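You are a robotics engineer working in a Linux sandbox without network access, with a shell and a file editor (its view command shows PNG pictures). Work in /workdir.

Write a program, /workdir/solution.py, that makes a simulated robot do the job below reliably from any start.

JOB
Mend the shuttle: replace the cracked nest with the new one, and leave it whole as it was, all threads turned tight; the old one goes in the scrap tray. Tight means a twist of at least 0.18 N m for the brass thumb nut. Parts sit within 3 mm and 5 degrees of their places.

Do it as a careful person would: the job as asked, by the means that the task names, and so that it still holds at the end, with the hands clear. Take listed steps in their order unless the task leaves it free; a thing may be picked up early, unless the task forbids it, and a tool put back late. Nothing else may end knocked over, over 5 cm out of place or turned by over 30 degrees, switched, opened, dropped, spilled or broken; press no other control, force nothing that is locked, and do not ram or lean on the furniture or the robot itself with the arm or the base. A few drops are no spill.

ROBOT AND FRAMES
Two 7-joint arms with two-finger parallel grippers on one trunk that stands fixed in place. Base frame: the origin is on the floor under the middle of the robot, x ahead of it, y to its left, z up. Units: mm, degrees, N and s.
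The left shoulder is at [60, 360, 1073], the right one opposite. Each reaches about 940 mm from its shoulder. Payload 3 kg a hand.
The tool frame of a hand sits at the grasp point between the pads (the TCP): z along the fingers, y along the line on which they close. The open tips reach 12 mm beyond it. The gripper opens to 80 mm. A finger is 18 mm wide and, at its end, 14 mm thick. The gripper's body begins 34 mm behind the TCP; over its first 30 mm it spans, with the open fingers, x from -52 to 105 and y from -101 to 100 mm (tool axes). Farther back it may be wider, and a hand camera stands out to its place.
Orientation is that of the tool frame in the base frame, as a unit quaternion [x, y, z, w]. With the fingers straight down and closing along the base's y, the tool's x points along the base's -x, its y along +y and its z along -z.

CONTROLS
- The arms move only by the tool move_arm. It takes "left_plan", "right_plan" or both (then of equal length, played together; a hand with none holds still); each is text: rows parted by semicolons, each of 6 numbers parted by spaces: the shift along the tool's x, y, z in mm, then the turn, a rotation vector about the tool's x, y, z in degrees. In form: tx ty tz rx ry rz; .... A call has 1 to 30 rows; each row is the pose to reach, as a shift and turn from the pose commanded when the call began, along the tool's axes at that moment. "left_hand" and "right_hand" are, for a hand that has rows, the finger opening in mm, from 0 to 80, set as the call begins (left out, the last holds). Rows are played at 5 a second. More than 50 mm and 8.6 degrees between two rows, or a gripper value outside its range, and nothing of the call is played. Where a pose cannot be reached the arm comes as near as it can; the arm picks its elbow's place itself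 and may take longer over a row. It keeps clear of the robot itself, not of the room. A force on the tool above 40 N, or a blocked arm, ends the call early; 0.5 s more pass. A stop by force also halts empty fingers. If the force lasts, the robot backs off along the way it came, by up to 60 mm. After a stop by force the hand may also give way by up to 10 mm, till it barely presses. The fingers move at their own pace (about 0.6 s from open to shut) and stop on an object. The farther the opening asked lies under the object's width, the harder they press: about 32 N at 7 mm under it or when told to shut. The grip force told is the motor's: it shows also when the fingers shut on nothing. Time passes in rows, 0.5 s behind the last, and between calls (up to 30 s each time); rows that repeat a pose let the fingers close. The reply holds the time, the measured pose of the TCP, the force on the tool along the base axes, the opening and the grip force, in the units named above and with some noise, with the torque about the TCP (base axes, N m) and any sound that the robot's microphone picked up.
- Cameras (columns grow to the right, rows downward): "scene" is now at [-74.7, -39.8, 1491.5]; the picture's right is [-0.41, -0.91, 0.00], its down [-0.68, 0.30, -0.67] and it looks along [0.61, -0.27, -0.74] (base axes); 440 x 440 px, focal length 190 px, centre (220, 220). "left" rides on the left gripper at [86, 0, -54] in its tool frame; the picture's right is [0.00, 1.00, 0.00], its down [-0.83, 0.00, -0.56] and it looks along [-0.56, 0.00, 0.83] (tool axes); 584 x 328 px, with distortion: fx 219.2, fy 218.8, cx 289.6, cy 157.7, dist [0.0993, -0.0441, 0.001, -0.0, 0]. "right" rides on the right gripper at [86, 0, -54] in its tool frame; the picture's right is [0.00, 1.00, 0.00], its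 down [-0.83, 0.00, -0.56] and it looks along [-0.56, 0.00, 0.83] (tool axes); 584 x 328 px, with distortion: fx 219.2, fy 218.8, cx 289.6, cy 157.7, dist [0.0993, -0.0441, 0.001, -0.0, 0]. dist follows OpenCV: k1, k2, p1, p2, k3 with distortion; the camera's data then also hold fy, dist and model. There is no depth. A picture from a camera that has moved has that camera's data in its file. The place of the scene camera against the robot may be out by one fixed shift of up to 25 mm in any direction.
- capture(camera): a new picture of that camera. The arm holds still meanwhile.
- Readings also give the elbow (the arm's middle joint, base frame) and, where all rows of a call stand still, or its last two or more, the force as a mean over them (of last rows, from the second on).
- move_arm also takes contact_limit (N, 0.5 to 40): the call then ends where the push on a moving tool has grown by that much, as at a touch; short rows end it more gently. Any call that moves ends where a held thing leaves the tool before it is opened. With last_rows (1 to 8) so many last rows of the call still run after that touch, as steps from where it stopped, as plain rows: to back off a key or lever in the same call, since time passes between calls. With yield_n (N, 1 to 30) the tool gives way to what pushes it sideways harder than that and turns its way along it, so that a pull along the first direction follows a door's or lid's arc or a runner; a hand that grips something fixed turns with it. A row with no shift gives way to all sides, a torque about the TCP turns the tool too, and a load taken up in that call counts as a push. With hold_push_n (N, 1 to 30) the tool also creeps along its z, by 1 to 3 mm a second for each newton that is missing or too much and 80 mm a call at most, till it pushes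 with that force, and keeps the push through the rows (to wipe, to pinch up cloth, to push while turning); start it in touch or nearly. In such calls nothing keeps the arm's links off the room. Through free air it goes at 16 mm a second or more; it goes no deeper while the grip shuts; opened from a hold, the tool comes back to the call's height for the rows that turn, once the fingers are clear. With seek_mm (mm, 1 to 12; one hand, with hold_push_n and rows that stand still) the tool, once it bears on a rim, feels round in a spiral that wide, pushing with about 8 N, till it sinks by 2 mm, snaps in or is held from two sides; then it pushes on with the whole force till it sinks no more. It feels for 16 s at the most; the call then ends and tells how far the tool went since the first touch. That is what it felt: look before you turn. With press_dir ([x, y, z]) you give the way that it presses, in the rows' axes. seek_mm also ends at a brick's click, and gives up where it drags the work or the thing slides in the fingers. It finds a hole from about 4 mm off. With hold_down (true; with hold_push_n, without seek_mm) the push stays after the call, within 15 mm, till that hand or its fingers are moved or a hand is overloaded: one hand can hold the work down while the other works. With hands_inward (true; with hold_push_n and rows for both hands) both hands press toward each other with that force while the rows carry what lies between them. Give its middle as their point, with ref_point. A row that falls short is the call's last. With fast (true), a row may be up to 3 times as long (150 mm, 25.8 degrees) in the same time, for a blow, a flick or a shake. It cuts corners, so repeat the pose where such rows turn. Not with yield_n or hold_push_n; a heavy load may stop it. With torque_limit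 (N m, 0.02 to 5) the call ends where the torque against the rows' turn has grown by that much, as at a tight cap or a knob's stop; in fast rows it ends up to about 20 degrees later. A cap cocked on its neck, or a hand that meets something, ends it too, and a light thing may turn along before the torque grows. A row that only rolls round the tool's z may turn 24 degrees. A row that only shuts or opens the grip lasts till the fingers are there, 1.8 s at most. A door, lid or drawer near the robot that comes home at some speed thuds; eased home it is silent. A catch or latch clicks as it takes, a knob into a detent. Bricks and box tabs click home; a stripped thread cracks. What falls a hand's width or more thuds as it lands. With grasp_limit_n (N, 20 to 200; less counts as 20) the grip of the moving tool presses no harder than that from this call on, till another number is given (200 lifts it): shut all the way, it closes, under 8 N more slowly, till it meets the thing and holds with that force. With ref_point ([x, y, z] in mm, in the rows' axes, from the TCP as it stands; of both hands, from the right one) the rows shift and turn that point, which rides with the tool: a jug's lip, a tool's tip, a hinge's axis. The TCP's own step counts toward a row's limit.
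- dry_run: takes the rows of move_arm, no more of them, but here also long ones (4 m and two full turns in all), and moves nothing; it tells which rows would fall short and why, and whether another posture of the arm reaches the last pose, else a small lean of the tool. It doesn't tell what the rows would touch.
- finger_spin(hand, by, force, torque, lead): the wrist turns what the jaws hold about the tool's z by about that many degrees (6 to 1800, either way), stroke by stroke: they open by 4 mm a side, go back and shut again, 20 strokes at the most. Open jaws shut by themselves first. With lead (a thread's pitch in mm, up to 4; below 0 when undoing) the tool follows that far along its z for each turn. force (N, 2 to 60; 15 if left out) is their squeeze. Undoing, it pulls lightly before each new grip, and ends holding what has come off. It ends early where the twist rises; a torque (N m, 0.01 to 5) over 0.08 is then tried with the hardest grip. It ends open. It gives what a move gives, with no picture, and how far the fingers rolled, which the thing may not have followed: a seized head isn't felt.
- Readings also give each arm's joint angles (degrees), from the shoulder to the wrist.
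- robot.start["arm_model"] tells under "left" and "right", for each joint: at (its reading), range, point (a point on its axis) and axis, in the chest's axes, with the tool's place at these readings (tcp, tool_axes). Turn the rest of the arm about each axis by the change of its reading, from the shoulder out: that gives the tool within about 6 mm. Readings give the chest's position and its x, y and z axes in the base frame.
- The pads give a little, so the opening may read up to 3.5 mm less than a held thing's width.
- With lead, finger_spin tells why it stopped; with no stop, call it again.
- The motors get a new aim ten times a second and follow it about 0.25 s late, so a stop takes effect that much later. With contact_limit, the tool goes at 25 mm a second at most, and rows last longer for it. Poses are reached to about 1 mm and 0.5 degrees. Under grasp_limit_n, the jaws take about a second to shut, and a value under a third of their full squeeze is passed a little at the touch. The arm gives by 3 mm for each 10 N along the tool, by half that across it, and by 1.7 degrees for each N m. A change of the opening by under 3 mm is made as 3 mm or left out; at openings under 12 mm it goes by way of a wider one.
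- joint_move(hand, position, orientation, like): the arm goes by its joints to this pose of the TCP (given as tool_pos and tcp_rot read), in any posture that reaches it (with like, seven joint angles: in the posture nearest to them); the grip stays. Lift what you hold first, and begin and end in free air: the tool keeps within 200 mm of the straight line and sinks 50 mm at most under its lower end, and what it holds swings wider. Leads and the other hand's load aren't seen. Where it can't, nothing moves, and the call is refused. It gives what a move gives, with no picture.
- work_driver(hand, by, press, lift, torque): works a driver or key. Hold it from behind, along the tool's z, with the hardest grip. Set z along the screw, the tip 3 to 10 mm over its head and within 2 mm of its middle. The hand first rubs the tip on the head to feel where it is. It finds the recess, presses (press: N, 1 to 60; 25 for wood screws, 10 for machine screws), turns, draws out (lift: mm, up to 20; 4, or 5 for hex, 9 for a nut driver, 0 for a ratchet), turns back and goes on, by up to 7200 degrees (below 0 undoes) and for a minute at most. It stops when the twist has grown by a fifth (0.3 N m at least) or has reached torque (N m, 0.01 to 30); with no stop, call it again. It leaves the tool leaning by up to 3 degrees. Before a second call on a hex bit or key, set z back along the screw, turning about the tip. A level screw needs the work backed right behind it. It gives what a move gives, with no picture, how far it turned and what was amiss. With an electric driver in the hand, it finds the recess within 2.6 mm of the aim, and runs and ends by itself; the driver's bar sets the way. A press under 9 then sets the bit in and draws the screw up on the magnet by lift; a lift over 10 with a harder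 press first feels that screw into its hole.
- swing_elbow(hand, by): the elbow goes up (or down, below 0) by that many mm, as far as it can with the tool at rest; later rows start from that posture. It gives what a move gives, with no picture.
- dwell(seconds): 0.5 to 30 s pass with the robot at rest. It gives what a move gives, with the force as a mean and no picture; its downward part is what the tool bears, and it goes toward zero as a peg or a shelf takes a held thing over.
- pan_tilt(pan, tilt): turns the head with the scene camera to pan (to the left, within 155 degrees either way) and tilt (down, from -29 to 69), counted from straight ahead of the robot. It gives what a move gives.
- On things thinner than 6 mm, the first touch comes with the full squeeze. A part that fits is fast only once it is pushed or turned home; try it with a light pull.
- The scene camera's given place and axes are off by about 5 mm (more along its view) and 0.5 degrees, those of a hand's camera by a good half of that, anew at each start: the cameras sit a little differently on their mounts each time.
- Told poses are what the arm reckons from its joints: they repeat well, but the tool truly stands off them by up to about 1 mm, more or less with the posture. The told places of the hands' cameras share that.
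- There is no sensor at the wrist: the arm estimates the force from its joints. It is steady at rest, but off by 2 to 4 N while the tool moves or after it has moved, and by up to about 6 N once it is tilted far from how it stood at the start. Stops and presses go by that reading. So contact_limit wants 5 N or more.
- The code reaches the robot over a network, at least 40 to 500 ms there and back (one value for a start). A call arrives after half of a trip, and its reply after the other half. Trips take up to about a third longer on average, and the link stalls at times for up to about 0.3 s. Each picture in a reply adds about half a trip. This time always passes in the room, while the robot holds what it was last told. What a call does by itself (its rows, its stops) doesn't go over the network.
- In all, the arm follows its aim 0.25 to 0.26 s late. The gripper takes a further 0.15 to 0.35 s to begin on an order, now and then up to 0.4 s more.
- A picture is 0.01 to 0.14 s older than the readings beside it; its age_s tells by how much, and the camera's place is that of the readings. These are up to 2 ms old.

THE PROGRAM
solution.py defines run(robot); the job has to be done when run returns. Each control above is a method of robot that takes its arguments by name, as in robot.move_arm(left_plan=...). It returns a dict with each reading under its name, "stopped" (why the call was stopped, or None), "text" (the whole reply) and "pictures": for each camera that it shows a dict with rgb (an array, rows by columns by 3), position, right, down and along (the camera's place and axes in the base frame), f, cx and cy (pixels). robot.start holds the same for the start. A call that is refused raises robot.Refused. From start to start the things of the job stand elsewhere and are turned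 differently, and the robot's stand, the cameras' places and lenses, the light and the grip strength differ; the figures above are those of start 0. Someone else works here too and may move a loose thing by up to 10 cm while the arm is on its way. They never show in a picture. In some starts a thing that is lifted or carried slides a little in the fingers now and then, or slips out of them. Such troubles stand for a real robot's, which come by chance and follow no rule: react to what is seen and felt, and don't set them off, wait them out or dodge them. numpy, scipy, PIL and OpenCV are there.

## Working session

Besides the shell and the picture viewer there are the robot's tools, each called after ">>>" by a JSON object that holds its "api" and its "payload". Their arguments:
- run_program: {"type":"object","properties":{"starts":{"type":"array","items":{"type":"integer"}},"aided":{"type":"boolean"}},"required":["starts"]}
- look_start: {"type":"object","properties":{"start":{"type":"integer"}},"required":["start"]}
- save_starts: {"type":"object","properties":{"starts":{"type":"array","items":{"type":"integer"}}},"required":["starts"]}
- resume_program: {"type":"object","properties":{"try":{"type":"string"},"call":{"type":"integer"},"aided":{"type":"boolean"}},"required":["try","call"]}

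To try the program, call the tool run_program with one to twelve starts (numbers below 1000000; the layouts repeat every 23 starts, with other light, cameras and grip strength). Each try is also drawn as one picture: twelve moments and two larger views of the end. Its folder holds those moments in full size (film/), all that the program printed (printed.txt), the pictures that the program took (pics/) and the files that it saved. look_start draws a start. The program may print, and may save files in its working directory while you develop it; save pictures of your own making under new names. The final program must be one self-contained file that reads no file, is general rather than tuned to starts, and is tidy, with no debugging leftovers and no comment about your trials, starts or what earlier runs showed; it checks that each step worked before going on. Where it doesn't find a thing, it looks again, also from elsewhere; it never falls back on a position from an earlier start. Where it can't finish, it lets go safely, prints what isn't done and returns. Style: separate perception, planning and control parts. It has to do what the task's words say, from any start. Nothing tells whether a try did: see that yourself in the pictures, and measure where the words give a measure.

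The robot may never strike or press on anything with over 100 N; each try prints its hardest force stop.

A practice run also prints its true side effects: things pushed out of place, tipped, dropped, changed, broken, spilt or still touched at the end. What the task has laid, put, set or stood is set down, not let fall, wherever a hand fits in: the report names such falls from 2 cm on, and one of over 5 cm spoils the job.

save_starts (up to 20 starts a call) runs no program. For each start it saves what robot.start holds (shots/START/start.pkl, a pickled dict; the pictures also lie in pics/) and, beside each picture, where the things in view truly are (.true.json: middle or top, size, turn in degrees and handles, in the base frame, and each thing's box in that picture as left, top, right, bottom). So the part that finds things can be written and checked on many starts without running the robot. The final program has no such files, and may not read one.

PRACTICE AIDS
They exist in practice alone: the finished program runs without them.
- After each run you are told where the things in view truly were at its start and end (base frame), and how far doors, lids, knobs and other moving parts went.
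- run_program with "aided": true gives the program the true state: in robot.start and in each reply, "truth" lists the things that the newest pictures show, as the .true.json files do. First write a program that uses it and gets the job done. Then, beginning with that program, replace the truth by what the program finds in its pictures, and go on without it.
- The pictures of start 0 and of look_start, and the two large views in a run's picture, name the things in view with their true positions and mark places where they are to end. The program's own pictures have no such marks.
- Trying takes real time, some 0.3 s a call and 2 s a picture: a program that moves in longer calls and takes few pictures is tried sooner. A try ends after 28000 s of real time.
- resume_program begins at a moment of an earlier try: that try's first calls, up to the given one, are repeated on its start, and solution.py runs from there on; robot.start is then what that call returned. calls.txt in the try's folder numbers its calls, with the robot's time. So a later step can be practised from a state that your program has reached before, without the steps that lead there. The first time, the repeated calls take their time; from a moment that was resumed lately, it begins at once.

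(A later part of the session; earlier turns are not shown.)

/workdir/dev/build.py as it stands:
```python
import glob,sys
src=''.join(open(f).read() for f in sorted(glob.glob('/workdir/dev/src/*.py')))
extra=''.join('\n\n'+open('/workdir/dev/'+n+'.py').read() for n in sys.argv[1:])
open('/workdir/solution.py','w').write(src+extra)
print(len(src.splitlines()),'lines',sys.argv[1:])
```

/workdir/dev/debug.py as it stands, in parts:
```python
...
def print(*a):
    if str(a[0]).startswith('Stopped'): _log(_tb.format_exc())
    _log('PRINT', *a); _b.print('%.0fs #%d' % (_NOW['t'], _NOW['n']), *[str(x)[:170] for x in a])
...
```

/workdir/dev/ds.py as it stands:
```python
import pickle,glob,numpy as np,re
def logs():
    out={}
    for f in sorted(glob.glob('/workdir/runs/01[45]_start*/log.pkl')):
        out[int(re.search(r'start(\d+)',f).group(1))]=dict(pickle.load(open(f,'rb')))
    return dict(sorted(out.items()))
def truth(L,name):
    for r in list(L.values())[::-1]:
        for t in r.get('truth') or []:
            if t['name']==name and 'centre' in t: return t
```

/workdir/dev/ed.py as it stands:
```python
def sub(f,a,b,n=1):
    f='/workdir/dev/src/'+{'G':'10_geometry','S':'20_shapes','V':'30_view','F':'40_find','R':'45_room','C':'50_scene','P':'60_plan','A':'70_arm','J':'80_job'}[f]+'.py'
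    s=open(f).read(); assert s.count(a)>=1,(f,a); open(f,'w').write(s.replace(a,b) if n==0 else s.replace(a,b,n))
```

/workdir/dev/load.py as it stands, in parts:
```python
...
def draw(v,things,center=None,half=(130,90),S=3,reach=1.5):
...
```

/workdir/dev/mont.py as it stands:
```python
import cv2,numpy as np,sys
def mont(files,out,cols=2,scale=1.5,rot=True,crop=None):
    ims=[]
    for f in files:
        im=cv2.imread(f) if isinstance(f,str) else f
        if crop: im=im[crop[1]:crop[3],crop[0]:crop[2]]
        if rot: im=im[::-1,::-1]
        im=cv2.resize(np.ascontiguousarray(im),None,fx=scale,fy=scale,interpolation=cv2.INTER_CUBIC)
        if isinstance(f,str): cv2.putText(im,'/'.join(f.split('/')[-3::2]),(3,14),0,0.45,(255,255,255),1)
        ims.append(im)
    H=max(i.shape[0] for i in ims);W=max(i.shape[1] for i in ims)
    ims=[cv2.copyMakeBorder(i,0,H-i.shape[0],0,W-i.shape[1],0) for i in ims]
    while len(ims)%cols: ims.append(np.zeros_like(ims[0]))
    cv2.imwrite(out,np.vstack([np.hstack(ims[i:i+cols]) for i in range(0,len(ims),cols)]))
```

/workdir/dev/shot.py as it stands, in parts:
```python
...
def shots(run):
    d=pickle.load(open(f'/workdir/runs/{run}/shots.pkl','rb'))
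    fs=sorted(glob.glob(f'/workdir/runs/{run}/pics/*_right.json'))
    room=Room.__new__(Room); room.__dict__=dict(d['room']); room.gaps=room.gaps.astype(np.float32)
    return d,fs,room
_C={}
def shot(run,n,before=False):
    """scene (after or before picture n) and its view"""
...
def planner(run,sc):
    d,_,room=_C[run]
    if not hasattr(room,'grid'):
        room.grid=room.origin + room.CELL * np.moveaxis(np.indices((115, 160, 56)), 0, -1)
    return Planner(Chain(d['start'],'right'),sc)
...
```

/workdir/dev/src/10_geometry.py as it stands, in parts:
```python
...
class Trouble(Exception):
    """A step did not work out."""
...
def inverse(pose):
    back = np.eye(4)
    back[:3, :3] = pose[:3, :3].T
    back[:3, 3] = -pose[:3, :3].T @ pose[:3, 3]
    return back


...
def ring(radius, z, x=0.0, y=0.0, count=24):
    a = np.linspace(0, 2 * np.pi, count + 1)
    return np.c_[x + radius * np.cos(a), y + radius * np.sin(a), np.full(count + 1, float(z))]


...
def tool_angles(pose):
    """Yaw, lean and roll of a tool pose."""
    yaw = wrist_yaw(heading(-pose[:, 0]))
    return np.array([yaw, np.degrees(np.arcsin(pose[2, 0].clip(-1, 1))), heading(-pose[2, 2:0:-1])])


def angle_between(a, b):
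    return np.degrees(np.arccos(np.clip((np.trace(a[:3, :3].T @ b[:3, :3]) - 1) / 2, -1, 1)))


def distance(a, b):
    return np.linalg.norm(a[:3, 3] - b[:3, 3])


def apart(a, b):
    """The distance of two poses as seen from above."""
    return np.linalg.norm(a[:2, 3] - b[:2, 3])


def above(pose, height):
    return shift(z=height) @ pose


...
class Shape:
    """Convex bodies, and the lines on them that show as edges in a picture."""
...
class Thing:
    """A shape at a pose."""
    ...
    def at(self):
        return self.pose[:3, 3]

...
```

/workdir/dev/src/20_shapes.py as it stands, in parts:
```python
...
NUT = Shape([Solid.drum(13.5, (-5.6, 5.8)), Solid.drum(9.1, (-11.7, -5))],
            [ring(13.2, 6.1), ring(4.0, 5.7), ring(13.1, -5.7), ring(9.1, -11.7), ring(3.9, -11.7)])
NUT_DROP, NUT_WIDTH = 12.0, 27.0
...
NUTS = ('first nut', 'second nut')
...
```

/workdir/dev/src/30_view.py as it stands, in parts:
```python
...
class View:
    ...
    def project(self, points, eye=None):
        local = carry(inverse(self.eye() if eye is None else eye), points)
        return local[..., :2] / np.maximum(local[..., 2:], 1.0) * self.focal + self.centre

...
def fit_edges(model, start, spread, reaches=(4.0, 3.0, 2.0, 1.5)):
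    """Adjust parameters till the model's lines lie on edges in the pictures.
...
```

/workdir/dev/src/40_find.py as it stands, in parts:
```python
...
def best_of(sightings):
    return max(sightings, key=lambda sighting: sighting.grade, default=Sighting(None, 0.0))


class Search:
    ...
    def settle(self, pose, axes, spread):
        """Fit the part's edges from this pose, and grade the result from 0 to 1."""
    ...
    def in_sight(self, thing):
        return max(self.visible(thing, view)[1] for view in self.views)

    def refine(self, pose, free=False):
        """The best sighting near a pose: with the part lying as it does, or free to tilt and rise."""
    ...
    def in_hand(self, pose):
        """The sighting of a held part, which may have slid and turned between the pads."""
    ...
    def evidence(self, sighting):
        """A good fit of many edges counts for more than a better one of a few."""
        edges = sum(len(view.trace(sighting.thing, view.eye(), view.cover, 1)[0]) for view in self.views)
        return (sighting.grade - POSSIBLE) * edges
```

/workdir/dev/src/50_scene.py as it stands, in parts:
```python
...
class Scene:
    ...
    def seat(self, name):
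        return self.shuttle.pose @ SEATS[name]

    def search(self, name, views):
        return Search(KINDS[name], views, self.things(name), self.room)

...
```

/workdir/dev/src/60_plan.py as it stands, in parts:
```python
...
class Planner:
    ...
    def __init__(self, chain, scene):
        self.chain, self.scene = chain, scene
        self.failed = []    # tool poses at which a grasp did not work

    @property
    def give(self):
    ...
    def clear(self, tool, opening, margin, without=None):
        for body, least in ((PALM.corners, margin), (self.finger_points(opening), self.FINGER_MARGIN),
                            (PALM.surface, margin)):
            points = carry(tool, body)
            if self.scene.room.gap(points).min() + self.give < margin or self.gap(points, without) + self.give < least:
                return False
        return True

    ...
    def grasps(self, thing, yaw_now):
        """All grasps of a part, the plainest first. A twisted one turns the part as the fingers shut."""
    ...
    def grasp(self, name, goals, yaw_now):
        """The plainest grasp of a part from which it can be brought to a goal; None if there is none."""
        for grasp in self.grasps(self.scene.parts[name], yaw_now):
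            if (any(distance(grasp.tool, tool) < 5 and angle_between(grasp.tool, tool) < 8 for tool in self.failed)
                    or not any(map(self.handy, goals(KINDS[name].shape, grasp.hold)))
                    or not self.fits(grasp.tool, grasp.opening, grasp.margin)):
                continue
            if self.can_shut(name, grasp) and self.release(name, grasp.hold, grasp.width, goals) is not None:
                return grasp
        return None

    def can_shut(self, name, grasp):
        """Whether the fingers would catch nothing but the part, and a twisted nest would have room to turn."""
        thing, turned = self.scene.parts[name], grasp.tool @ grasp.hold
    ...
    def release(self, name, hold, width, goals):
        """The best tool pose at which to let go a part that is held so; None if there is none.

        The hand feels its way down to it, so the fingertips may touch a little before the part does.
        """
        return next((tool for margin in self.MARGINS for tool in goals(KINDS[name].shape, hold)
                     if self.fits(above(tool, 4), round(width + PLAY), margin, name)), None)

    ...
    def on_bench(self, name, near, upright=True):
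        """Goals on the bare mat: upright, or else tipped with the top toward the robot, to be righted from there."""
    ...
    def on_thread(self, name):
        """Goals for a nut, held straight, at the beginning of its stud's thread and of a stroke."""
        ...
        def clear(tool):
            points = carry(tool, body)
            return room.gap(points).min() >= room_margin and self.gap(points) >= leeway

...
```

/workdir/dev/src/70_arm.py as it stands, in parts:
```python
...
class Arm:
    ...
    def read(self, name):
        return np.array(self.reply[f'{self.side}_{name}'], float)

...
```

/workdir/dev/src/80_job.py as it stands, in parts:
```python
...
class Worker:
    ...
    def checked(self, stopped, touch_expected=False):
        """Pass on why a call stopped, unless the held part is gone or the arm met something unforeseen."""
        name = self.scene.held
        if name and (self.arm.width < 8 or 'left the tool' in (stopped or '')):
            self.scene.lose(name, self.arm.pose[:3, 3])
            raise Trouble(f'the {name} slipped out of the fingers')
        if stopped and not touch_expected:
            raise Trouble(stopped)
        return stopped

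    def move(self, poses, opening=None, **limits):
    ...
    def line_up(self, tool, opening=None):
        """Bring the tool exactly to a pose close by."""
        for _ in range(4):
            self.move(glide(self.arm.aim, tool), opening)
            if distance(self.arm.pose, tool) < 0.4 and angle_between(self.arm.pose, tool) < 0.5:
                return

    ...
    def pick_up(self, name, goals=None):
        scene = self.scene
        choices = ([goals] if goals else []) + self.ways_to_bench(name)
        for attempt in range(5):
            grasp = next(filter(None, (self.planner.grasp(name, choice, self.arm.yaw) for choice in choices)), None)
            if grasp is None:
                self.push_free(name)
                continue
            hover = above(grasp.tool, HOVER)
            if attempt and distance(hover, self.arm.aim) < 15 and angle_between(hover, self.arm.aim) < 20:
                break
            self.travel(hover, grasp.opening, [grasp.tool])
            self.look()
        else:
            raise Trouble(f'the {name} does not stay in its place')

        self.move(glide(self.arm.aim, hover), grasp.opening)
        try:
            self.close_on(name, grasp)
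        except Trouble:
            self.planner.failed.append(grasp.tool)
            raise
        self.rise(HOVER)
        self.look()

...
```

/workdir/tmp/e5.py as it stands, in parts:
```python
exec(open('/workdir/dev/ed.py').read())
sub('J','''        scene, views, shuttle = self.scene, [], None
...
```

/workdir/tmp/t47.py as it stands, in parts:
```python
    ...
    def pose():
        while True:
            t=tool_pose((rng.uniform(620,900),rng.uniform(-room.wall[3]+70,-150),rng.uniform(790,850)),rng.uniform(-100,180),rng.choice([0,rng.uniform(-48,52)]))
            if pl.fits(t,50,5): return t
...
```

```bash
cd /workdir && cat dev/load.py; cat > tmp/t64.py <<'EOF'
exec(open('/workdir/dev/shot.py').read())
run='047_start1166'
ims=[]
for n in (251,253,275,298,402):
    sc,v=shot(run,n); sb,_=shot(run,n,before=True)
    a=Thing(NUT,v.tool@sc.hold)
    raw=draw(v,[],S=4); d=draw(v,[a],S=4)
    c=(v.project(a.at)*4).astype(int)
    ims.append(np.vstack([im[c[1]-200:c[1]+160,c[0]-200:c[0]+200] for im in (raw,d)]))
    if sb.hold is not None and sb.held:
        s=sc.search(sc.held,[v]); x,y,z=v.tool[:3,:3].T
        axes = np.array([np.r_[x, 0, 0, 0], np.r_[z, 0, 0, 0], np.r_[0, 0, 0, 2 * y],np.r_[y, 0, 0, 0], np.r_[0, 0, 0, 2 * x], np.r_[0, 0, 0, 2 * z]])
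        for nm,h in (('prior',sb.hold),('after',sc.hold)):
            f=s.settle(v.tool@h,axes,[3,3,3,.3,.3,.3]); hh=inverse(v.tool)@f.thing.pose
            print(n,nm,'%.2f'%f.grade,'%.1f'%s.evidence(f),hh[:3,3],hh[:3,2]*57.3)
im=np.hstack(ims); cv2.imwrite('/workdir/tmp/m0.png',cv2.resize(im,None,fx=.7,fy=.7)[:,:,::-1] if 0 else cv2.resize(im,None,fx=.7,fy=.7))
EOF
python tmp/t64.py
```

```text
import sys,glob,pickle,time
sys.path.insert(0,'/workdir/dev')
for _f in sorted(glob.glob('/workdir/dev/src/*.py')): exec(compile(open(_f).read(),_f,'exec'))
from ds import logs,truth
from mont import mont
np.set_printoptions(precision=2,suppress=True,linewidth=220)
def told(p):
    T=np.eye(4); R=np.c_[p['right'],p['down'],p['along']]; U,_,V=np.linalg.svd(R); T[:3,:3]=U@V; T[:3,3]=p['position']; return T
OPENS={'nut90':44,'nut0':44,'new':64,'shut':0}
def views(L,cam,tags):
    return [View(L[t]['pictures']['right'],told(L[t]['pictures']['right'])@inverse(CAMERA_SEAT),OPENS.get(t,80),cam) for t in tags]
def draw(v,things,center=None,half=(130,90),S=3,reach=1.5):
    im=cv2.resize((255*(v.rgb[:,:,::-1]/255)**.8).astype(np.uint8),None,fx=S,fy=S,interpolation=cv2.INTER_CUBIC)
    for th in things:
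        idx,n,e,c=v.trace(th,v.eye(),[o for o in things if o is not th]+v.cover,reach); px=v.project(carry(th.pose,th.shape.points[idx]))
        for p,q,w in zip(px,e,c):
            cv2.circle(im,tuple(np.round((p+.5)*S-.5).astype(int)),1,(255,0,255) if w>.3 and np.linalg.norm(p-q)<.7 else (0,0,255) if w>.3 else (255,255,0),-1)
    if center is not None:
        u,w=(v.project(np.array(center,float))*S).clip(-500,2500).astype(int); im=cv2.copyMakeBorder(im,2000,2000,2000,2000,0)
        im=im[w+2000-half[1]*S:w+2000+half[1]*S,u+2000-half[0]*S:u+2000+half[0]*S]
    return np.ascontiguousarray(im[::-1,::-1])
253 prior 0.70 12.7 [ 2.28 -0.03  5.46] [ 53.14   0.06 -21.44]
253 after 0.74 15.6 [ 0.22 -0.25  7.63] [56.88  0.01 -6.9 ]
275 prior 0.69 12.0 [ 1.71 -0.09  4.78] [ 53.19  -0.07 -21.3 ]
275 after 0.74 16.2 [-0.04 -0.23  6.57] [57.07 -0.02 -5.17]
298 prior 0.74 15.2 [3.29 0.   8.17] [ 53.39   0.   -20.79]
298 after 0.78 17.7 [ 2.1  -0.01  9.57] [56.83 -0.02 -7.3 ]
402 prior 0.74 15.5 [ 2.71 -0.03  9.58] [ 53.36  -0.01 -20.88]
402 after 0.74 15.5 [ 2.61 -0.01  9.67] [ 53.25   0.03 -21.16]
```

View /workdir/tmp/m0.png

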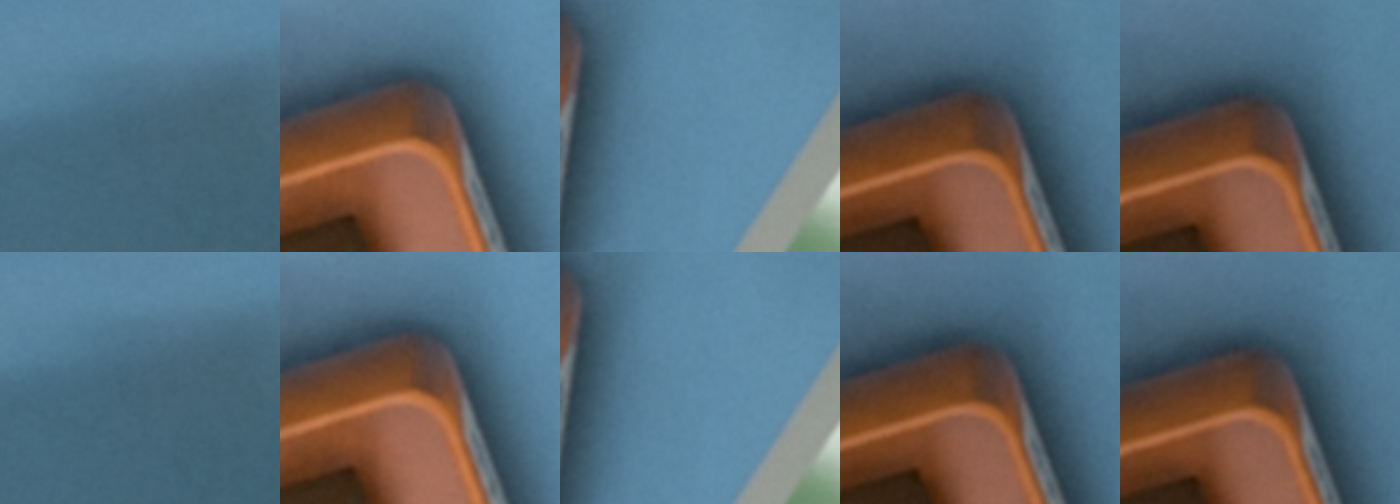

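```bash
cd /workdir && cat > tmp/t64.py <<'EOF'
exec(open('/workdir/dev/shot.py').read())
run='047_start1166'
ims=[]
for n in (251,253,275,298,402):
    sc,v=shot(run,n); sb,_=shot(run,n,before=True)
    a=Thing(NUT,v.tool@sc.hold); b=Thing(NUT,v.tool@sb.hold) if sb.held else a
    ims.append(np.vstack([draw(v,th,center=a.at,half=(48,44),S=3) for th in ([],[b],[a])]))
cv2.imwrite('/workdir/tmp/m0.png',np.hstack(ims))
EOF
python tmp/t64.py
```

```text
(no output)
```

View /workdir/tmp/m0.png

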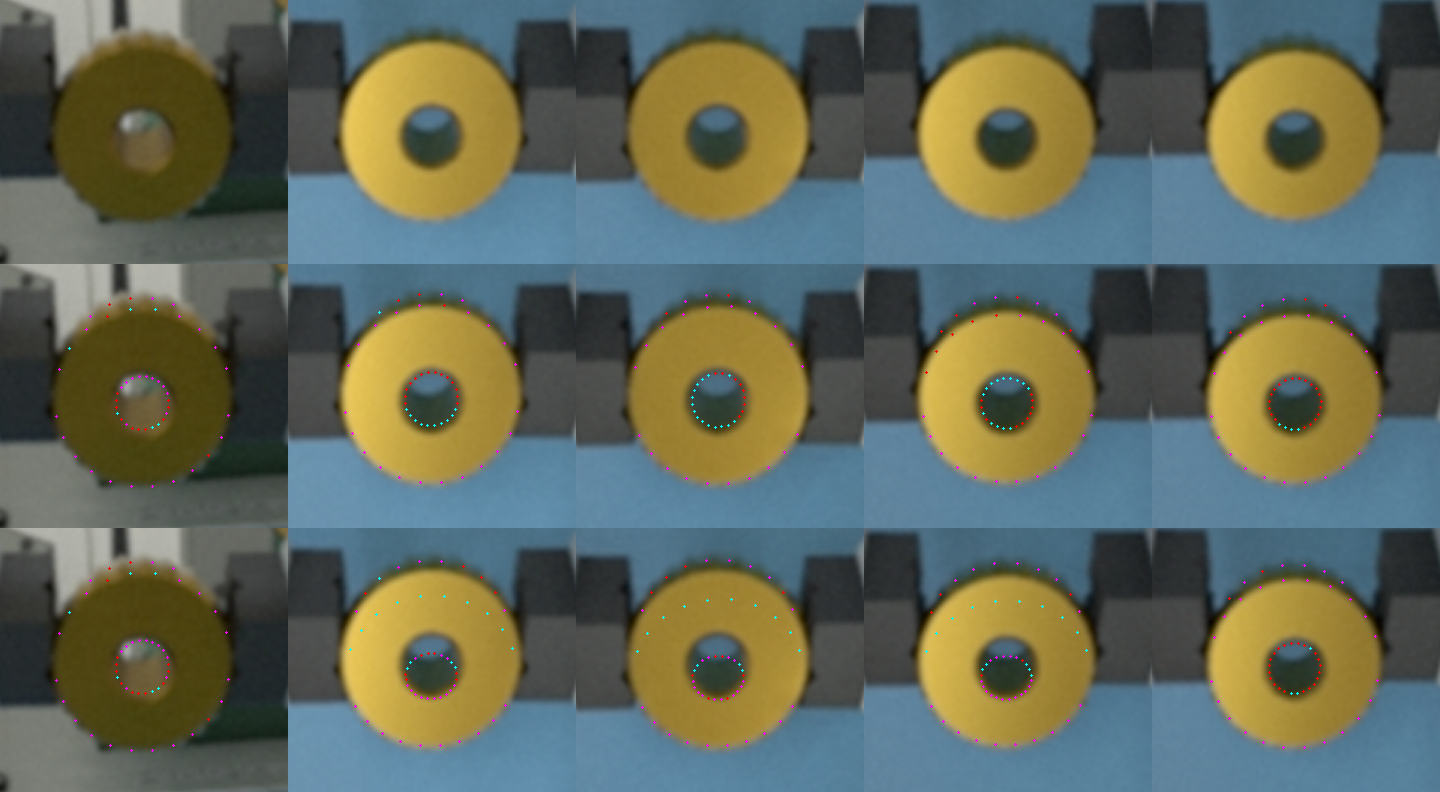

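```bash
cd /workdir && cat > tmp/t65.py <<'EOF'
exec(open('/workdir/dev/shot.py').read())
import collections
BARE=Shape(NUT.solids,[ring(13.2, 6.1), ring(13.1, -5.7), ring(9.1, -11.7)])
out=collections.defaultdict(list)
runs=sorted(glob.glob('/workdir/runs/047_*')+glob.glob('/workdir/runs/036_*')+glob.glob('/workdir/runs/035_*'))
for r in runs:
    run=r.split('/')[-1]
    d,_,_=shots(run)
    for s in d['shots']:
        if s['held'] in NUTS:
            try: sc,v=shot(run,s['n'])
            except Exception as e: continue
            h=sc.hold; pose=v.tool@h
            eye=v.eye()[:3,3]; sight=eye-pose[:3,3]; sight/=np.linalg.norm(sight); c=sight@pose[:3,2]
            top=c>0
            def sh(p): return Shape(NUT.solids,[ring(4.3+p[0],(5.7 if top else -11.7)+p[1]*(1 if top else -1))])
            if abs(c)<0.3: continue
            try: p,share=fit_edges(lambda p:[(v,v.eye(),Thing(sh(p),pose),v.cover)],[0,0],[.5,.3],(2,2,1.5))
            except Exception: continue
            out[(top,round(abs(c)*5)/5)].append([4.3+p[0],p[1],share])
    _C.clear()
for k in sorted(out):
    a=np.array(out[k]); print(k,len(a),np.percentile(a,[10,50,90],axis=0).T.ravel())
EOF
time python tmp/t65.py
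```

```text
(np.False_, 0.4) 4 [4.04 4.07 4.1  0.01 0.02 0.04 0.92 0.98 0.99]
(np.False_, 1.0) 3 [ 4.12  4.15  4.16 -0.11 -0.1   0.12  0.85  0.86  0.91]
(np.True_, 0.4) 6 [ 3.99  4.06  4.53 -0.11 -0.04  0.37  0.88  0.92  0.95]
(np.True_, 0.6) 276 [ 3.97  4.09  4.3  -0.11 -0.07  0.19  0.81  0.93  0.96]
(np.True_, 0.8) 8 [ 3.9   4.01  4.1  -0.08 -0.08 -0.01  0.54  0.62  0.75]
(np.True_, 1.0) 35 [ 4.16  4.22  4.35 -0.11 -0.01  0.05  0.64  0.73  0.95]
real	0m21.411s
user	0m20.875s
sys	0m1.559s
```

```bash
cd /workdir && cat > tmp/t66.py <<'EOF'
exec(open('/workdir/dev/shot.py').read())
import collections
def mk(r): return Shape(NUT.solids,[ring(13.2, 6.1), ring(r, 5.7), ring(13.1, -5.7), ring(9.1, -11.7), ring(r-0.05, -11.7)])
runs=sorted(glob.glob('/workdir/runs/047_*')+glob.glob('/workdir/runs/036_*')+glob.glob('/workdir/runs/035_*'))
for r in runs:
    run=r.split('/')[-1]
    d,_,_=shots(run)
    for k,s in enumerate(d['shots']):
        if s['held'] in NUTS and d['shots'][k-1]['held']==s['held'] and abs(s['hold'][2,2])<0.8:
            sc,v=shot(run,s['n'],before=True)
            line='%s %d prior %s %5.1f |'%(run,s['n'],sc.hold[[0,2],3],np.degrees(np.arctan2(sc.hold[0,2],-sc.hold[2,2])))
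            for rad in (4.0,4.15,4.3):
                sh=mk(rad); NUT.points,NUT.tangents=sh.points,sh.tangents
                f=sc.search(sc.held,[v]).in_hand(v.tool@sc.hold); h=inverse(v.tool)@f.thing.pose
                line+=' %.2f %s %5.1f |'%(f.grade,h[[0,2],3],np.degrees(np.arctan2(h[0,2],-h[2,2])))
            print(line)
    _C.clear()
EOF
time python tmp/t66.py
```

```text
036_start128 184 prior [-0.77  2.14] -42.8 | 0.87 [-0.84  1.8 ] -38.5 | 0.87 [-0.84  1.8 ] -38.5 | 0.87 [-0.88  1.84] -38.6 |
036_start134 262 prior [1.86 3.01]  70.9 | 0.91 [1.12 3.72]  68.4 | 0.96 [1.06 3.76]  68.7 | 0.99 [0.85 3.91]  68.8 |
036_start155 221 prior [-5.01  6.99] -138.1 | 0.84 [-4.33  7.07] -141.9 | 0.87 [-4.52  7.23] -141.9 | 0.87 [-4.77  7.43] -141.9 |
036_start155 224 prior [-4.29  7.04] -142.0 | 0.83 [-3.9   6.77] -142.2 | 0.85 [-4.21  7.03] -142.0 | 0.87 [-4.72  7.47] -142.0 |
036_start155 240 prior [1.91 4.12]  69.0 | 0.73 [1.87 4.11]  69.6 | 0.74 [3.4  5.85]  38.8 | 0.76 [2.12 3.95]  70.3 |
047_start1047 200 prior [3.15 3.13]  71.6 | 0.82 [2.99 3.34]  71.8 | 0.89 [2.83 3.41]  71.4 | 0.94 [2.66 3.49]  71.4 |
047_start1047 215 prior [2.4  3.89]  71.7 | 0.88 [2.5  3.73]  70.5 | 0.93 [2.24 3.93]  70.8 | 0.92 [2.03 4.06]  71.4 |
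047_start1166 253 prior [2.35 5.26]  67.8 | 0.72 [0.16 7.67]  82.9 | 0.77 [3.78 7.35]  36.6 | 0.79 [2.53 5.32]  67.9 |
047_start1166 256 prior [0.16 7.67]  82.9 | 0.83 [3.3  4.03]  73.8 | 0.85 [3.19 4.08]  74.1 | 0.85 [3.12 4.13]  74.7 |
047_start1166 258 prior [3.3  4.03]  73.8 | 0.82 [2.37 5.34]  67.9 | 0.82 [2.21 5.43]  68.1 | 0.83 [1.89 5.59]  69.2 |
047_start1166 260 prior [2.37 5.34]  67.9 | 0.77 [1.93 5.66]  68.5 | 0.81 [1.79 5.77]  68.5 | 0.81 [1.51 5.99]  69.0 |
047_start1166 275 prior [1.31 4.97]  68.4 | 0.74 [-0.31  6.74]  86.0 | 0.73 [1.78 4.73]  67.8 | 0.78 [1.93 4.63]  67.9 |
047_start1166 278 prior [-0.31  6.74]  86.0 | 0.82 [2.86 3.27]  74.2 | 0.84 [2.83 3.28]  74.2 | 0.84 [2.76 3.32]  74.7 |
047_start1166 280 prior [2.86 3.27]  74.2 | 0.75 [1.79 4.51]  68.8 | 0.79 [1.65 4.63]  69.0 | 0.80 [1.42 4.74]  69.7 |
047_start1166 282 prior [1.79 4.51]  68.8 | 0.82 [0.99 5.17]  69.7 | 0.85 [0.94 5.23]  69.5 | 0.87 [0.85 5.29]  69.5 |
047_start1166 298 prior [2.69 8.6 ]  70.5 | 0.77 [1.8  9.83]  83.7 | 0.78 [3.41 8.05]  68.9 | 0.84 [3.49 8.01]  68.8 |
047_start1166 301 prior [1.8  9.83]  83.7 | 0.83 [2.64 8.74]  68.0 | 0.86 [2.49 8.83]  68.3 | 0.86 [2.26 9.  ]  68.7 |
047_start1166 303 prior [2.64 8.74]  68.0 | 0.87 [1.94 9.21]  70.2 | 0.88 [1.9  9.25]  70.4 | 0.87 [1.79 9.32]  70.7 |
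047_start1166 319 prior [2.7  9.01]  71.3 | 0.77 [ 1.32 10.67]  83.4 | 0.77 [2.85 9.04]  68.6 | 0.83 [2.84 9.07]  68.4 |
047_start1166 322 prior [ 1.32 10.67]  83.4 | 0.85 [1.93 9.94]  66.3 | 0.87 [ 1.82 10.02]  66.7 | 0.87 [ 1.58 10.2 ]  67.0 |
047_start1166 324 prior [1.93 9.94]  66.3 | 0.80 [2.1  9.58]  68.7 | 0.84 [1.81 9.84]  68.8 | 0.86 [1.72 9.92]  69.2 |
047_start1166 340 prior [2.94 8.49]  70.2 | 0.78 [1.71 9.96]  81.8 | 0.77 [3.23 8.34]  67.9 | 0.83 [3.34 8.25]  67.9 |
047_start1166 343 prior [1.71 9.96]  81.8 | 0.83 [2.5  9.02]  66.8 | 0.86 [2.26 9.18]  67.1 | 0.85 [1.84 9.49]  67.6 |
047_start1166 345 prior [2.5  9.02]  66.8 | 0.80 [2.81 8.64]  68.9 | 0.83 [2.6  8.78]  68.9 | 0.84 [2.54 8.82]  69.3 |
047_start1166 361 prior [3.25 8.56]  70.9 | 0.77 [ 2.03 10.09]  83.5 | 0.77 [3.36 8.58]  68.6 | 0.83 [3.44 8.54]  68.4 |
047_start1166 364 prior [ 2.03 10.09]  83.5 | 0.82 [4.07 7.52]  76.6 | 0.86 [3.99 7.49]  74.5 | 0.86 [3.95 7.49]  74.2 |
047_start1166 366 prior [4.07 7.52]  76.6 | 0.86 [4.09 7.34]  73.9 | 0.88 [3.96 7.43]  73.7 | 0.88 [3.86 7.5 ]  74.1 |
047_start1166 381 prior [1.64 4.4 ]  68.0 | 0.71 [-0.36  6.46]  82.8 | 0.72 [2.3  3.96]  69.2 | 0.77 [2.39 3.81]  69.5 |
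047_start1166 384 prior [-0.36  6.46]  82.8 | 0.78 [2.96 2.86]  76.8 | 0.83 [2.96 2.8 ]  74.3 | 0.84 [2.86 2.84]  74.9 |
047_start1166 386 prior [2.96 2.86]  76.8 | 0.77 [3.07 2.74]  73.3 | 0.81 [2.95 2.78]  73.7 | 0.81 [2.76 2.88]  74.1 |
047_start1166 402 prior [3.08 9.09]  69.6 | 0.74 [2.71 9.58]  68.6 | 0.79 [2.77 9.54]  68.6 | 0.84 [2.77 9.58]  68.3 |
real	0m42.348s
user	0m42.451s
sys	0m0.204s
```

```bash
cd /workdir && cat > tmp/t67.py <<'EOF'
exec(open('/workdir/dev/shot.py').read())
import collections
def mk(r): return Shape(NUT.solids,[ring(13.2, 6.1), ring(r, 5.7), ring(13.1, -5.7), ring(9.1, -11.7), ring(r-0.1, -11.7)])
RADS=(4.0,4.15,4.25,4.35)
SH={r:mk(r) for r in RADS}
runs=sorted(glob.glob('/workdir/runs/047_*')+glob.glob('/workdir/runs/035_*'))[int(sys.argv[1])::2]
H=collections.defaultdict(list); B=collections.defaultdict(list); G=collections.defaultdict(list)
for r in runs:
    run=r.split('/')[-1]
    d,_,_=shots(run)
    for k,s in enumerate(d['shots']):
        if k==0: continue
        if s['held'] in NUTS and d['shots'][k-1]['held']==s['held'] and s['hold'][2,2]<-0.99:
            sc,v=shot(run,s['n'],before=True)
            for rad in RADS:
                NUT.points,NUT.tangents=SH[rad].points,SH[rad].tangents
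                f=sc.search(sc.held,[v]).in_hand(v.tool@sc.hold); h=inverse(v.tool)@f.thing.pose
                H[rad].append([f.grade,h[0,3],h[2,3],np.degrees(np.arctan2(h[0,2],-h[2,2]))])
        elif not s['held'] and k%2==0:
            sc,v=shot(run,s['n'])
            for nut in NUTS:
                if nut in sc.parts and distance(sc.parts[nut].pose,v.tool)<80 and sc.search(nut,[v]).in_sight(sc.parts[nut])>.6:
                    for rad in RADS:
                        NUT.points,NUT.tangents=SH[rad].points,SH[rad].tangents
                        if nut in sc.mounted:
                            se=sc.search(nut,[v]); seat=sc.seat(nut)
                            if sc.parts[nut].at[2]-seat[2,3]>.1: break
                            th,g=best_of(se.settle(above(seat, z), np.eye(6)[:3], [0.3, 0.3, 3]) for z in (0, 3, 6))
                            G[rad].append([g,th.at[2]-seat[2,3]])
                        else:
                            f=sc.search(nut,[v]).refine(sc.parts[nut].pose); B[rad].append([f.grade,apart(f.thing.pose,sc.parts[nut].pose)])
    _C.clear()
for nm,D in (('hand',H),('bench',B),('gauge',G)):
    for rad in RADS:
        a=np.array(D[rad]); print(nm,rad,len(a),'mean',a.mean(0),'sd',a.std(0),'min',a.min(0),'max',a.max(0))
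EOF
(python tmp/t67.py 0 > tmp/o0.txt &  python tmp/t67.py 1 > tmp/o1.txt; wait); cat tmp/o0.txt tmp/o1.txt
```

```text
hand 4.0 47 mean [ 0.92  0.27  3.3  -0.02] sd [0.03 0.46 0.96 0.24] min [ 0.86 -0.44  1.98 -0.42] max [0.96 1.17 7.6  0.55]
hand 4.15 47 mean [ 0.92  0.27  3.28 -0.16] sd [0.03 0.48 0.95 0.24] min [ 0.86 -0.43  1.93 -0.55] max [0.97 1.23 7.45 0.53]
hand 4.25 47 mean [ 0.91  0.29  3.25 -0.25] sd [0.03 0.49 0.97 0.25] min [ 0.83 -0.37  1.88 -0.72] max [0.97 1.29 7.53 0.45]
hand 4.35 47 mean [ 0.89  0.34  3.2  -0.29] sd [0.03 0.48 0.97 0.26] min [ 0.81 -0.29  1.84 -0.79] max [0.95 1.34 7.43 0.38]
bench 4.0 65 mean [0.89 0.99] sd [0.05 7.61] min [0.59 0.  ] max [ 0.96 61.83]
bench 4.15 65 mean [0.9  1.02] sd [0.05 7.64] min [0.6 0. ] max [ 0.97 62.1 ]
bench 4.25 65 mean [0.91 1.07] sd [0.05 7.63] min [0.6  0.01] max [ 0.97 62.09]
bench 4.35 65 mean [0.9  1.11] sd [0.05 7.62] min [0.6 0. ] max [ 0.97 62.04]
gauge 4.0 13 mean [0.9  0.07] sd [0.02 0.09] min [ 0.85 -0.06] max [0.93 0.24]
gauge 4.15 13 mean [0.92 0.06] sd [0.02 0.11] min [ 0.89 -0.17] max [0.95 0.29]
gauge 4.25 13 mean [0.92 0.09] sd [0.01 0.1 ] min [ 0.9  -0.14] max [0.95 0.25]
gauge 4.35 13 mean [0.93 0.1 ] sd [0.01 0.13] min [ 0.91 -0.18] max [0.95 0.31]
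hand 4.0 49 mean [ 0.92  0.27  3.44 -0.23] sd [0.03 0.46 1.13 0.7 ] min [ 0.85 -0.75  1.84 -4.43] max [0.95 0.99 7.41 0.53]
hand 4.15 49 mean [ 0.91  0.26  3.45 -0.36] sd [0.03 0.46 1.12 0.67] min [ 0.85 -0.81  1.86 -4.36] max [0.96 1.03 7.42 0.33]
hand 4.25 49 mean [ 0.91  0.28  3.41 -0.43] sd [0.03 0.46 1.13 0.67] min [ 0.84 -0.79  1.8  -4.39] max [0.95 1.07 7.39 0.2 ]
hand 4.35 49 mean [ 0.89  0.33  3.36 -0.49] sd [0.03 0.48 1.14 0.65] min [ 0.82 -0.8   1.74 -4.32] max [0.94 1.15 7.37 0.14]
bench 4.0 53 mean [0.89 0.03] sd [0.04 0.03] min [0.76 0.  ] max [0.95 0.14]
bench 4.15 53 mean [0.91 0.05] sd [0.03 0.04] min [0.83 0.  ] max [0.96 0.21]
bench 4.25 53 mean [0.92 0.08] sd [0.03 0.06] min [0.86 0.01] max [0.96 0.27]
bench 4.35 53 mean [0.92 0.1 ] sd [0.03 0.08] min [0.83 0.  ] max [0.96 0.47]
gauge 4.0 13 mean [0.88 0.04] sd [0.01 0.12] min [ 0.86 -0.14] max [0.91 0.24]
gauge 4.15 13 mean [0.91 0.03] sd [0.01 0.09] min [ 0.89 -0.16] max [0.94 0.18]
gauge 4.25 13 mean [0.92 0.03] sd [0.01 0.08] min [ 0.9  -0.09] max [0.94 0.16]
gauge 4.35 13 mean [0.92 0.02] sd [0.01 0.07] min [ 0.9  -0.12] max [0.95 0.11]
```

```bash
cd /workdir && cat dev/ed.py && cat > tmp/e1.py <<'EOF'
exec(open('/workdir/dev/ed.py').read())
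sub('S',"[ring(13.2, 6.1), ring(4.0, 5.7), ring(13.1, -5.7), ring(9.1, -11.7), ring(3.9, -11.7)])","[ring(13.2, 6.1), ring(4.25, 5.7), ring(13.1, -5.7), ring(9.1, -11.7), ring(4.15, -11.7)])")
sub('G','''def apart(a, b):''','''def alike(a, b, shifted=5.0, turned=8.0):
    return distance(a, b) < shifted and angle_between(a, b) < turned


def apart(a, b):''')
sub('P','''        self.failed = []    # tool poses at which a grasp did not work
''','''        self.failed = []                                    # tool poses at which a grasp did not work
        self.poor_holds = collections.defaultdict(list)     # by part, holds that fell short of a goal after all
''')
sub('P','''        for grasp in self.grasps(self.scene.parts[name], yaw_now):
            if (any(distance(grasp.tool, tool) < 5 and angle_between(grasp.tool, tool) < 8 for tool in self.failed)
''','''        last_resort = None
        for grasp in self.grasps(self.scene.parts[name], yaw_now):
            if (any(alike(grasp.tool, tool) for tool in self.failed)
''')
sub('P','''            if self.can_shut(name, grasp) and self.release(name, grasp.hold, grasp.width, goals) is not None:
                return grasp
        return None
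''','''            if self.can_shut(name, grasp) and self.release(name, grasp.hold, grasp.width, goals) is not None:
                if not any(alike(grasp.hold, hold) for hold in self.poor_holds[name]):
                    return grasp
                last_resort = last_resort or grasp
        return last_resort
''')
sub('J','''            if distance(self.arm.pose, tool) < 0.4 and angle_between(self.arm.pose, tool) < 0.5:''','''            if alike(self.arm.pose, tool, 0.4, 0.5):''')
sub('J','''            if attempt and distance(hover, self.arm.aim) < 15 and angle_between(hover, self.arm.aim) < 20:''','''            if attempt and alike(hover, self.arm.aim, 15, 20):''')
sub('J','''        name = self.scene.held
        for attempt in range(5):
            tool = self.planner.release(name, self.scene.hold, self.arm.width, goals)
            if tool is None:
                raise Trouble(f'the {name} cannot be set down as it is held')
            hover = above(tool, height)
            if attempt and distance(hover, self.arm.aim) < 4 and angle_between(hover, self.arm.aim) < 4:
''','''        name, first_hold = self.scene.held, self.scene.hold
        for attempt in range(5):
            tool = self.planner.release(name, self.scene.hold, self.arm.width, goals)
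            if tool is None:
                self.planner.poor_holds[name].append(first_hold)
                raise Trouble(f'the {name} cannot be set down as it is held')
            hover = above(tool, height)
            if attempt and alike(hover, self.arm.aim, 4, 4):
''')
EOF
python tmp/e1.py; awk 'length>120' dev/src/*.py; cat > tmp/t68.py <<'EOF'
exec(open('/workdir/dev/shot.py').read())
run='047_start1161'
sc,v=shot(run,125); pl=planner(run,sc)
for k in range(4):
    t=time.process_time(); g=pl.grasp('old nest',pl.in_tray,-24); r=pl.release('old nest',g.hold,g.width,pl.in_tray)
    print(g.tool[:3,3],tool_angles(g.tool),g.hold[:3,3],'->',r[:3,3],tool_angles(r),'%.1fs'%(time.process_time()-t)); pl.poor_holds['old nest'].append(g.hold)
run='047_start1166'
sc,v=shot(run,267); pl=planner(run,sc); nm='second nut'
for k in range(4):
    go=pl.on_bench(nm,v.tool)
    t=time.process_time(); g=pl.grasp(nm,go,0); r=pl.release(nm,g.hold,g.width,go)
    print(g.tool[:3,3],tool_angles(g.tool),g.hold[:3,3],'->',r[:3,3],tool_angles(r),'%.1fs'%(time.process_time()-t)); pl.poor_holds[nm].append(g.hold)
sc,v=shot(run,409); pl=planner(run,sc)
for k in range(3):
    go=pl.on_thread(nm)
    t=time.process_time(); g=pl.grasp(nm,go,0); r=pl.release(nm,g.hold,g.width,go)
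    print(g.tool[:3,3],tool_angles(g.tool),g.hold[:3,3],'->',r[:3,3],tool_angles(r),'%.1fs'%(time.process_time()-t)); pl.poor_holds[nm].append(g.hold)
run='047_start1071'
sc,v=shot(run,125); pl=planner(run,sc); nm='new nest'
for k in range(4):
    go=pl.on_studs
    t=time.process_time(); g=pl.grasp(nm,go,0); r=pl.release(nm,g.hold,g.width,go)
    print(g.tool[:3,3],tool_angles(g.tool),g.hold[:3,3],'->',r[:3,3],tool_angles(r),'%.1fs'%(time.process_time()-t)); pl.poor_holds[nm].append(g.hold)
EOF
python tmp/t68.py
```

```text
def sub(f,a,b,n=1):
    f='/workdir/dev/src/'+{'G':'10_geometry','S':'20_shapes','V':'30_view','F':'40_find','R':'45_room','C':'50_scene','P':'60_plan','A':'70_arm','J':'80_job'}[f]+'.py'
    s=open(f).read(); assert s.count(a)>=1,(f,a); open(f,'w').write(s.replace(a,b) if n==0 else s.replace(a,b,n))
[627.07 -17.37 734.67] [-24.58  -0.     0.  ] [-12.  -0.   3.] -> [773.11 -20.34 738.67] [-25.72  -0.     0.  ] 0.4s
[648.89 -27.35 734.67] [-24.58  -0.     0.  ] [12.  0.  3.] -> [773.11 -20.34 738.67] [154.28  -0.     0.  ] 0.4s
[637.98 -22.36 737.67] [-24.58 -10.     0.  ] [1.04 0.   5.91] -> [783.92 -25.54 741.67] [-25.72 -10.     0.  ] 0.5s
[616.15 -12.38 734.67] [-24.58  -0.     0.  ] [-24.   0.   3.] -> [774.01 -20.77 738.67] [-25.72  -0.     0.  ] 0.6s
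[ 638.06 -187.51  738.27] [  1.26 -20.    -0.  ] [1.54 0.   4.23] -> [ 637.83 -189.34  735.91] [-90.  50.  -0.] 0.1s
[ 638.06 -187.51  742.77] [  1.26 -30.    -0.  ] [4.5  0.   7.79] -> [ 629.37 -185.11  737.45] [180.  40.  -0.] 0.4s
[ 638.06 -187.51  745.27] [  1.26 -20.    -0.  ] [ 3.93  0.   10.81] -> [ 637.83 -195.92  738.31] [-90.  50.  -0.] 0.4s
[ 638.06 -187.51  738.27] [181.26  40.     0.  ] [-2.89  0.    3.45] -> [ 633.6  -185.07  735.91] [ -0.54 -30.     0.  ] 1.0s
[ 637.72 -190.42  734.97] [30. -0.  0.] [0. 0. 3.] -> [ 769.92 -207.31  777.71] [120.   0.  -0.] 0.0s
[ 637.72 -190.42  734.97] [30. -0.  0.] [0. 0. 3.] -> [ 769.92 -207.31  777.71] [120.   0.  -0.] 1.4s
[ 637.72 -190.42  734.97] [30. -0.  0.] [0. 0. 3.] -> [ 769.92 -207.31  777.71] [120.   0.  -0.] 1.4s
[ 690.82 -343.13  735.11] [-8.84 -0.    0.  ] [0. 0. 3.] -> [ 770.11 -244.28  746.85] [90.03 -0.   -0.  ] 0.1s
[ 678.97 -341.29  735.11] [-8.84 -0.    0.  ] [-12.   0.   3.] -> [ 770.12 -256.28  746.85] [90.03 -0.   -0.  ] 0.1s
[ 690.82 -343.13  738.11] [-8.84 10.    0.  ] [-1.04  0.    5.91] -> [ 770.11 -244.28  749.85] [90.03 10.   -0.  ] 0.1s
[ 690.82 -343.13  738.11] [ -8.84 -10.     0.  ] [1.04 0.   5.91] -> [ 770.11 -244.28  749.85] [ 90.03 -10.    -0.  ] 0.2s
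```

```bash
cd /workdir && ls runs | sed 's/_.*//' | uniq -c | tr '\n' ';'; echo; cat dev/inject.py | head -60; for r in runs/*/; do if [ -f $r/log.txt ] && ! grep -q -i "inject" $r/log.txt; then grep -H "slipped out" $r/log.txt | sed 's/runs.//; s/.log.txt//' | cut -c1-120; fi; done | tail -40
```

```text
      1 002;      1 003;      1 004;      1 005;      1 006;      1 007;      1 008;      1 009;      1 010;      1 011;      1 012;      1 013;      2 014;     10 015;      1 016;      1 017;      1 018;      1 019;      1 020;      4 021;      6 022;      6 023;      1 024;      8 025;      8 026;      8 027;      8 028;      6 029;      6 030;      6 031;     12 032;      3 033;      1 034;     12 035;     12 036;     12 047;
# ---------------------------------------------------------------- practice only: let go of parts in mid-carry
_WANT = {'old nest': 1, 'new nest': 1, 'first nut': 1, 'second nut': 1}
_RNG = {}
_move = Worker.move
def _move2(self, poses, opening=None, **limits):
    name = self.scene.held
    if 'r' not in _RNG: _RNG['r'] = np.random.default_rng(int(self.arm.robot.start['pictures']['scene']['rgb'].sum()) % 100003 if 'pictures' in self.arm.robot.start else 0)
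    rng = _RNG['r']
    if name and _WANT.get(name) and not limits and len(poses) >= 5 and distance(poses[0], poses[-1]) > 70 and (name not in NUTS or rng.random() < 0.6):
        _WANT[name] -= 1
        k = int(rng.integers(1, len(poses) - 1))
        _move(self, poses[:k], opening)
        _log('INJECT', name, k, len(poses), self.arm.pose[:3, 3])
        self.arm.play(poses[k:k + 1] * 2, self.arm.width + 25)
        self.arm.play([above(self.arm.aim, 25)])
        self.arm.set_fingers(0); self.arm.set_fingers(0)
        self.checked('the held thing left the tool')
    return _move(self, poses, opening, **limits)
Worker.move = _move2
021_start9/: 223.8 #100 PRINT Trouble: the second nut slipped out of the fingers
021_start9/:    raise Trouble(f'the {name} slipped out of the fingers')
021_start9/:<run_path>.Trouble: the second nut slipped out of the fingers
022_start4/: 219.9 #102 PRINT Trouble: the second nut slipped out of the fingers
023_start4/: 337.7 #162 PRINT Trouble: the first nut slipped out of the fingers
023_start4/: 364.3 #178 PRINT Trouble: the first nut slipped out of the fingers
023_start7/: 212.1 #102 PRINT Trouble: the second nut slipped out of the fingers
025_start7/: 347.2 #172 PRINT Trouble: the first nut slipped out of the fingers
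032_start100/: 414.4 #215 PRINT Trouble: the second nut slipped out of the fingers
032_start103/: 105.8 #52 PRINT Trouble: the first nut slipped out of the fingers
032_start103/: 232.6 #116 PRINT Trouble: the old nest slipped out of the fingers
032_start103/: 340.1 #168 PRINT Trouble: the first nut slipped out of the fingers
032_start104/: 257.9 #117 PRINT Trouble: the old nest slipped out of the fingers
032_start104/: 338.9 #153 PRINT Trouble: the new nest slipped out of the fingers
032_start104/: 490.7 #205 PRINT Trouble: the new nest slipped out of the fingers
032_start109/: 317.2 #164 PRINT Trouble: the first nut slipped out of the fingers
032_start109/: 540.4 #292 PRINT Trouble: the first nut slipped out of the fingers
033_start104/: 329.3 #157 PRINT Trouble: the new nest slipped out of the fingers
035_start116/: 233.8 #114 PRINT Trouble: the old nest slipped out of the fingers
035_start121/: 319.9 #147 PRINT Trouble: the first nut slipped out of the fingers
047_start1047/: 286.8 #157 PRINT Trouble: the first nut slipped out of the fingers
047_start1047/: 340.3 #178 PRINT Trouble: the first nut slipped out of the fingers
047_start1161/: 565.6 #266 PRINT Trouble: the second nut slipped out of the fingers
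047_start1166/: 198.5 #99 PRINT Trouble: the second nut slipped out of the fingers
047_start1166/: 313.6 #160 PRINT Trouble: the first nut slipped out of the fingers
```

```bash
cd /workdir && python dev/build.py debug inject && python -c "import ast;ast.parse(open('solution.py').read())"
```

```text
2060 lines ['debug', 'inject']
```

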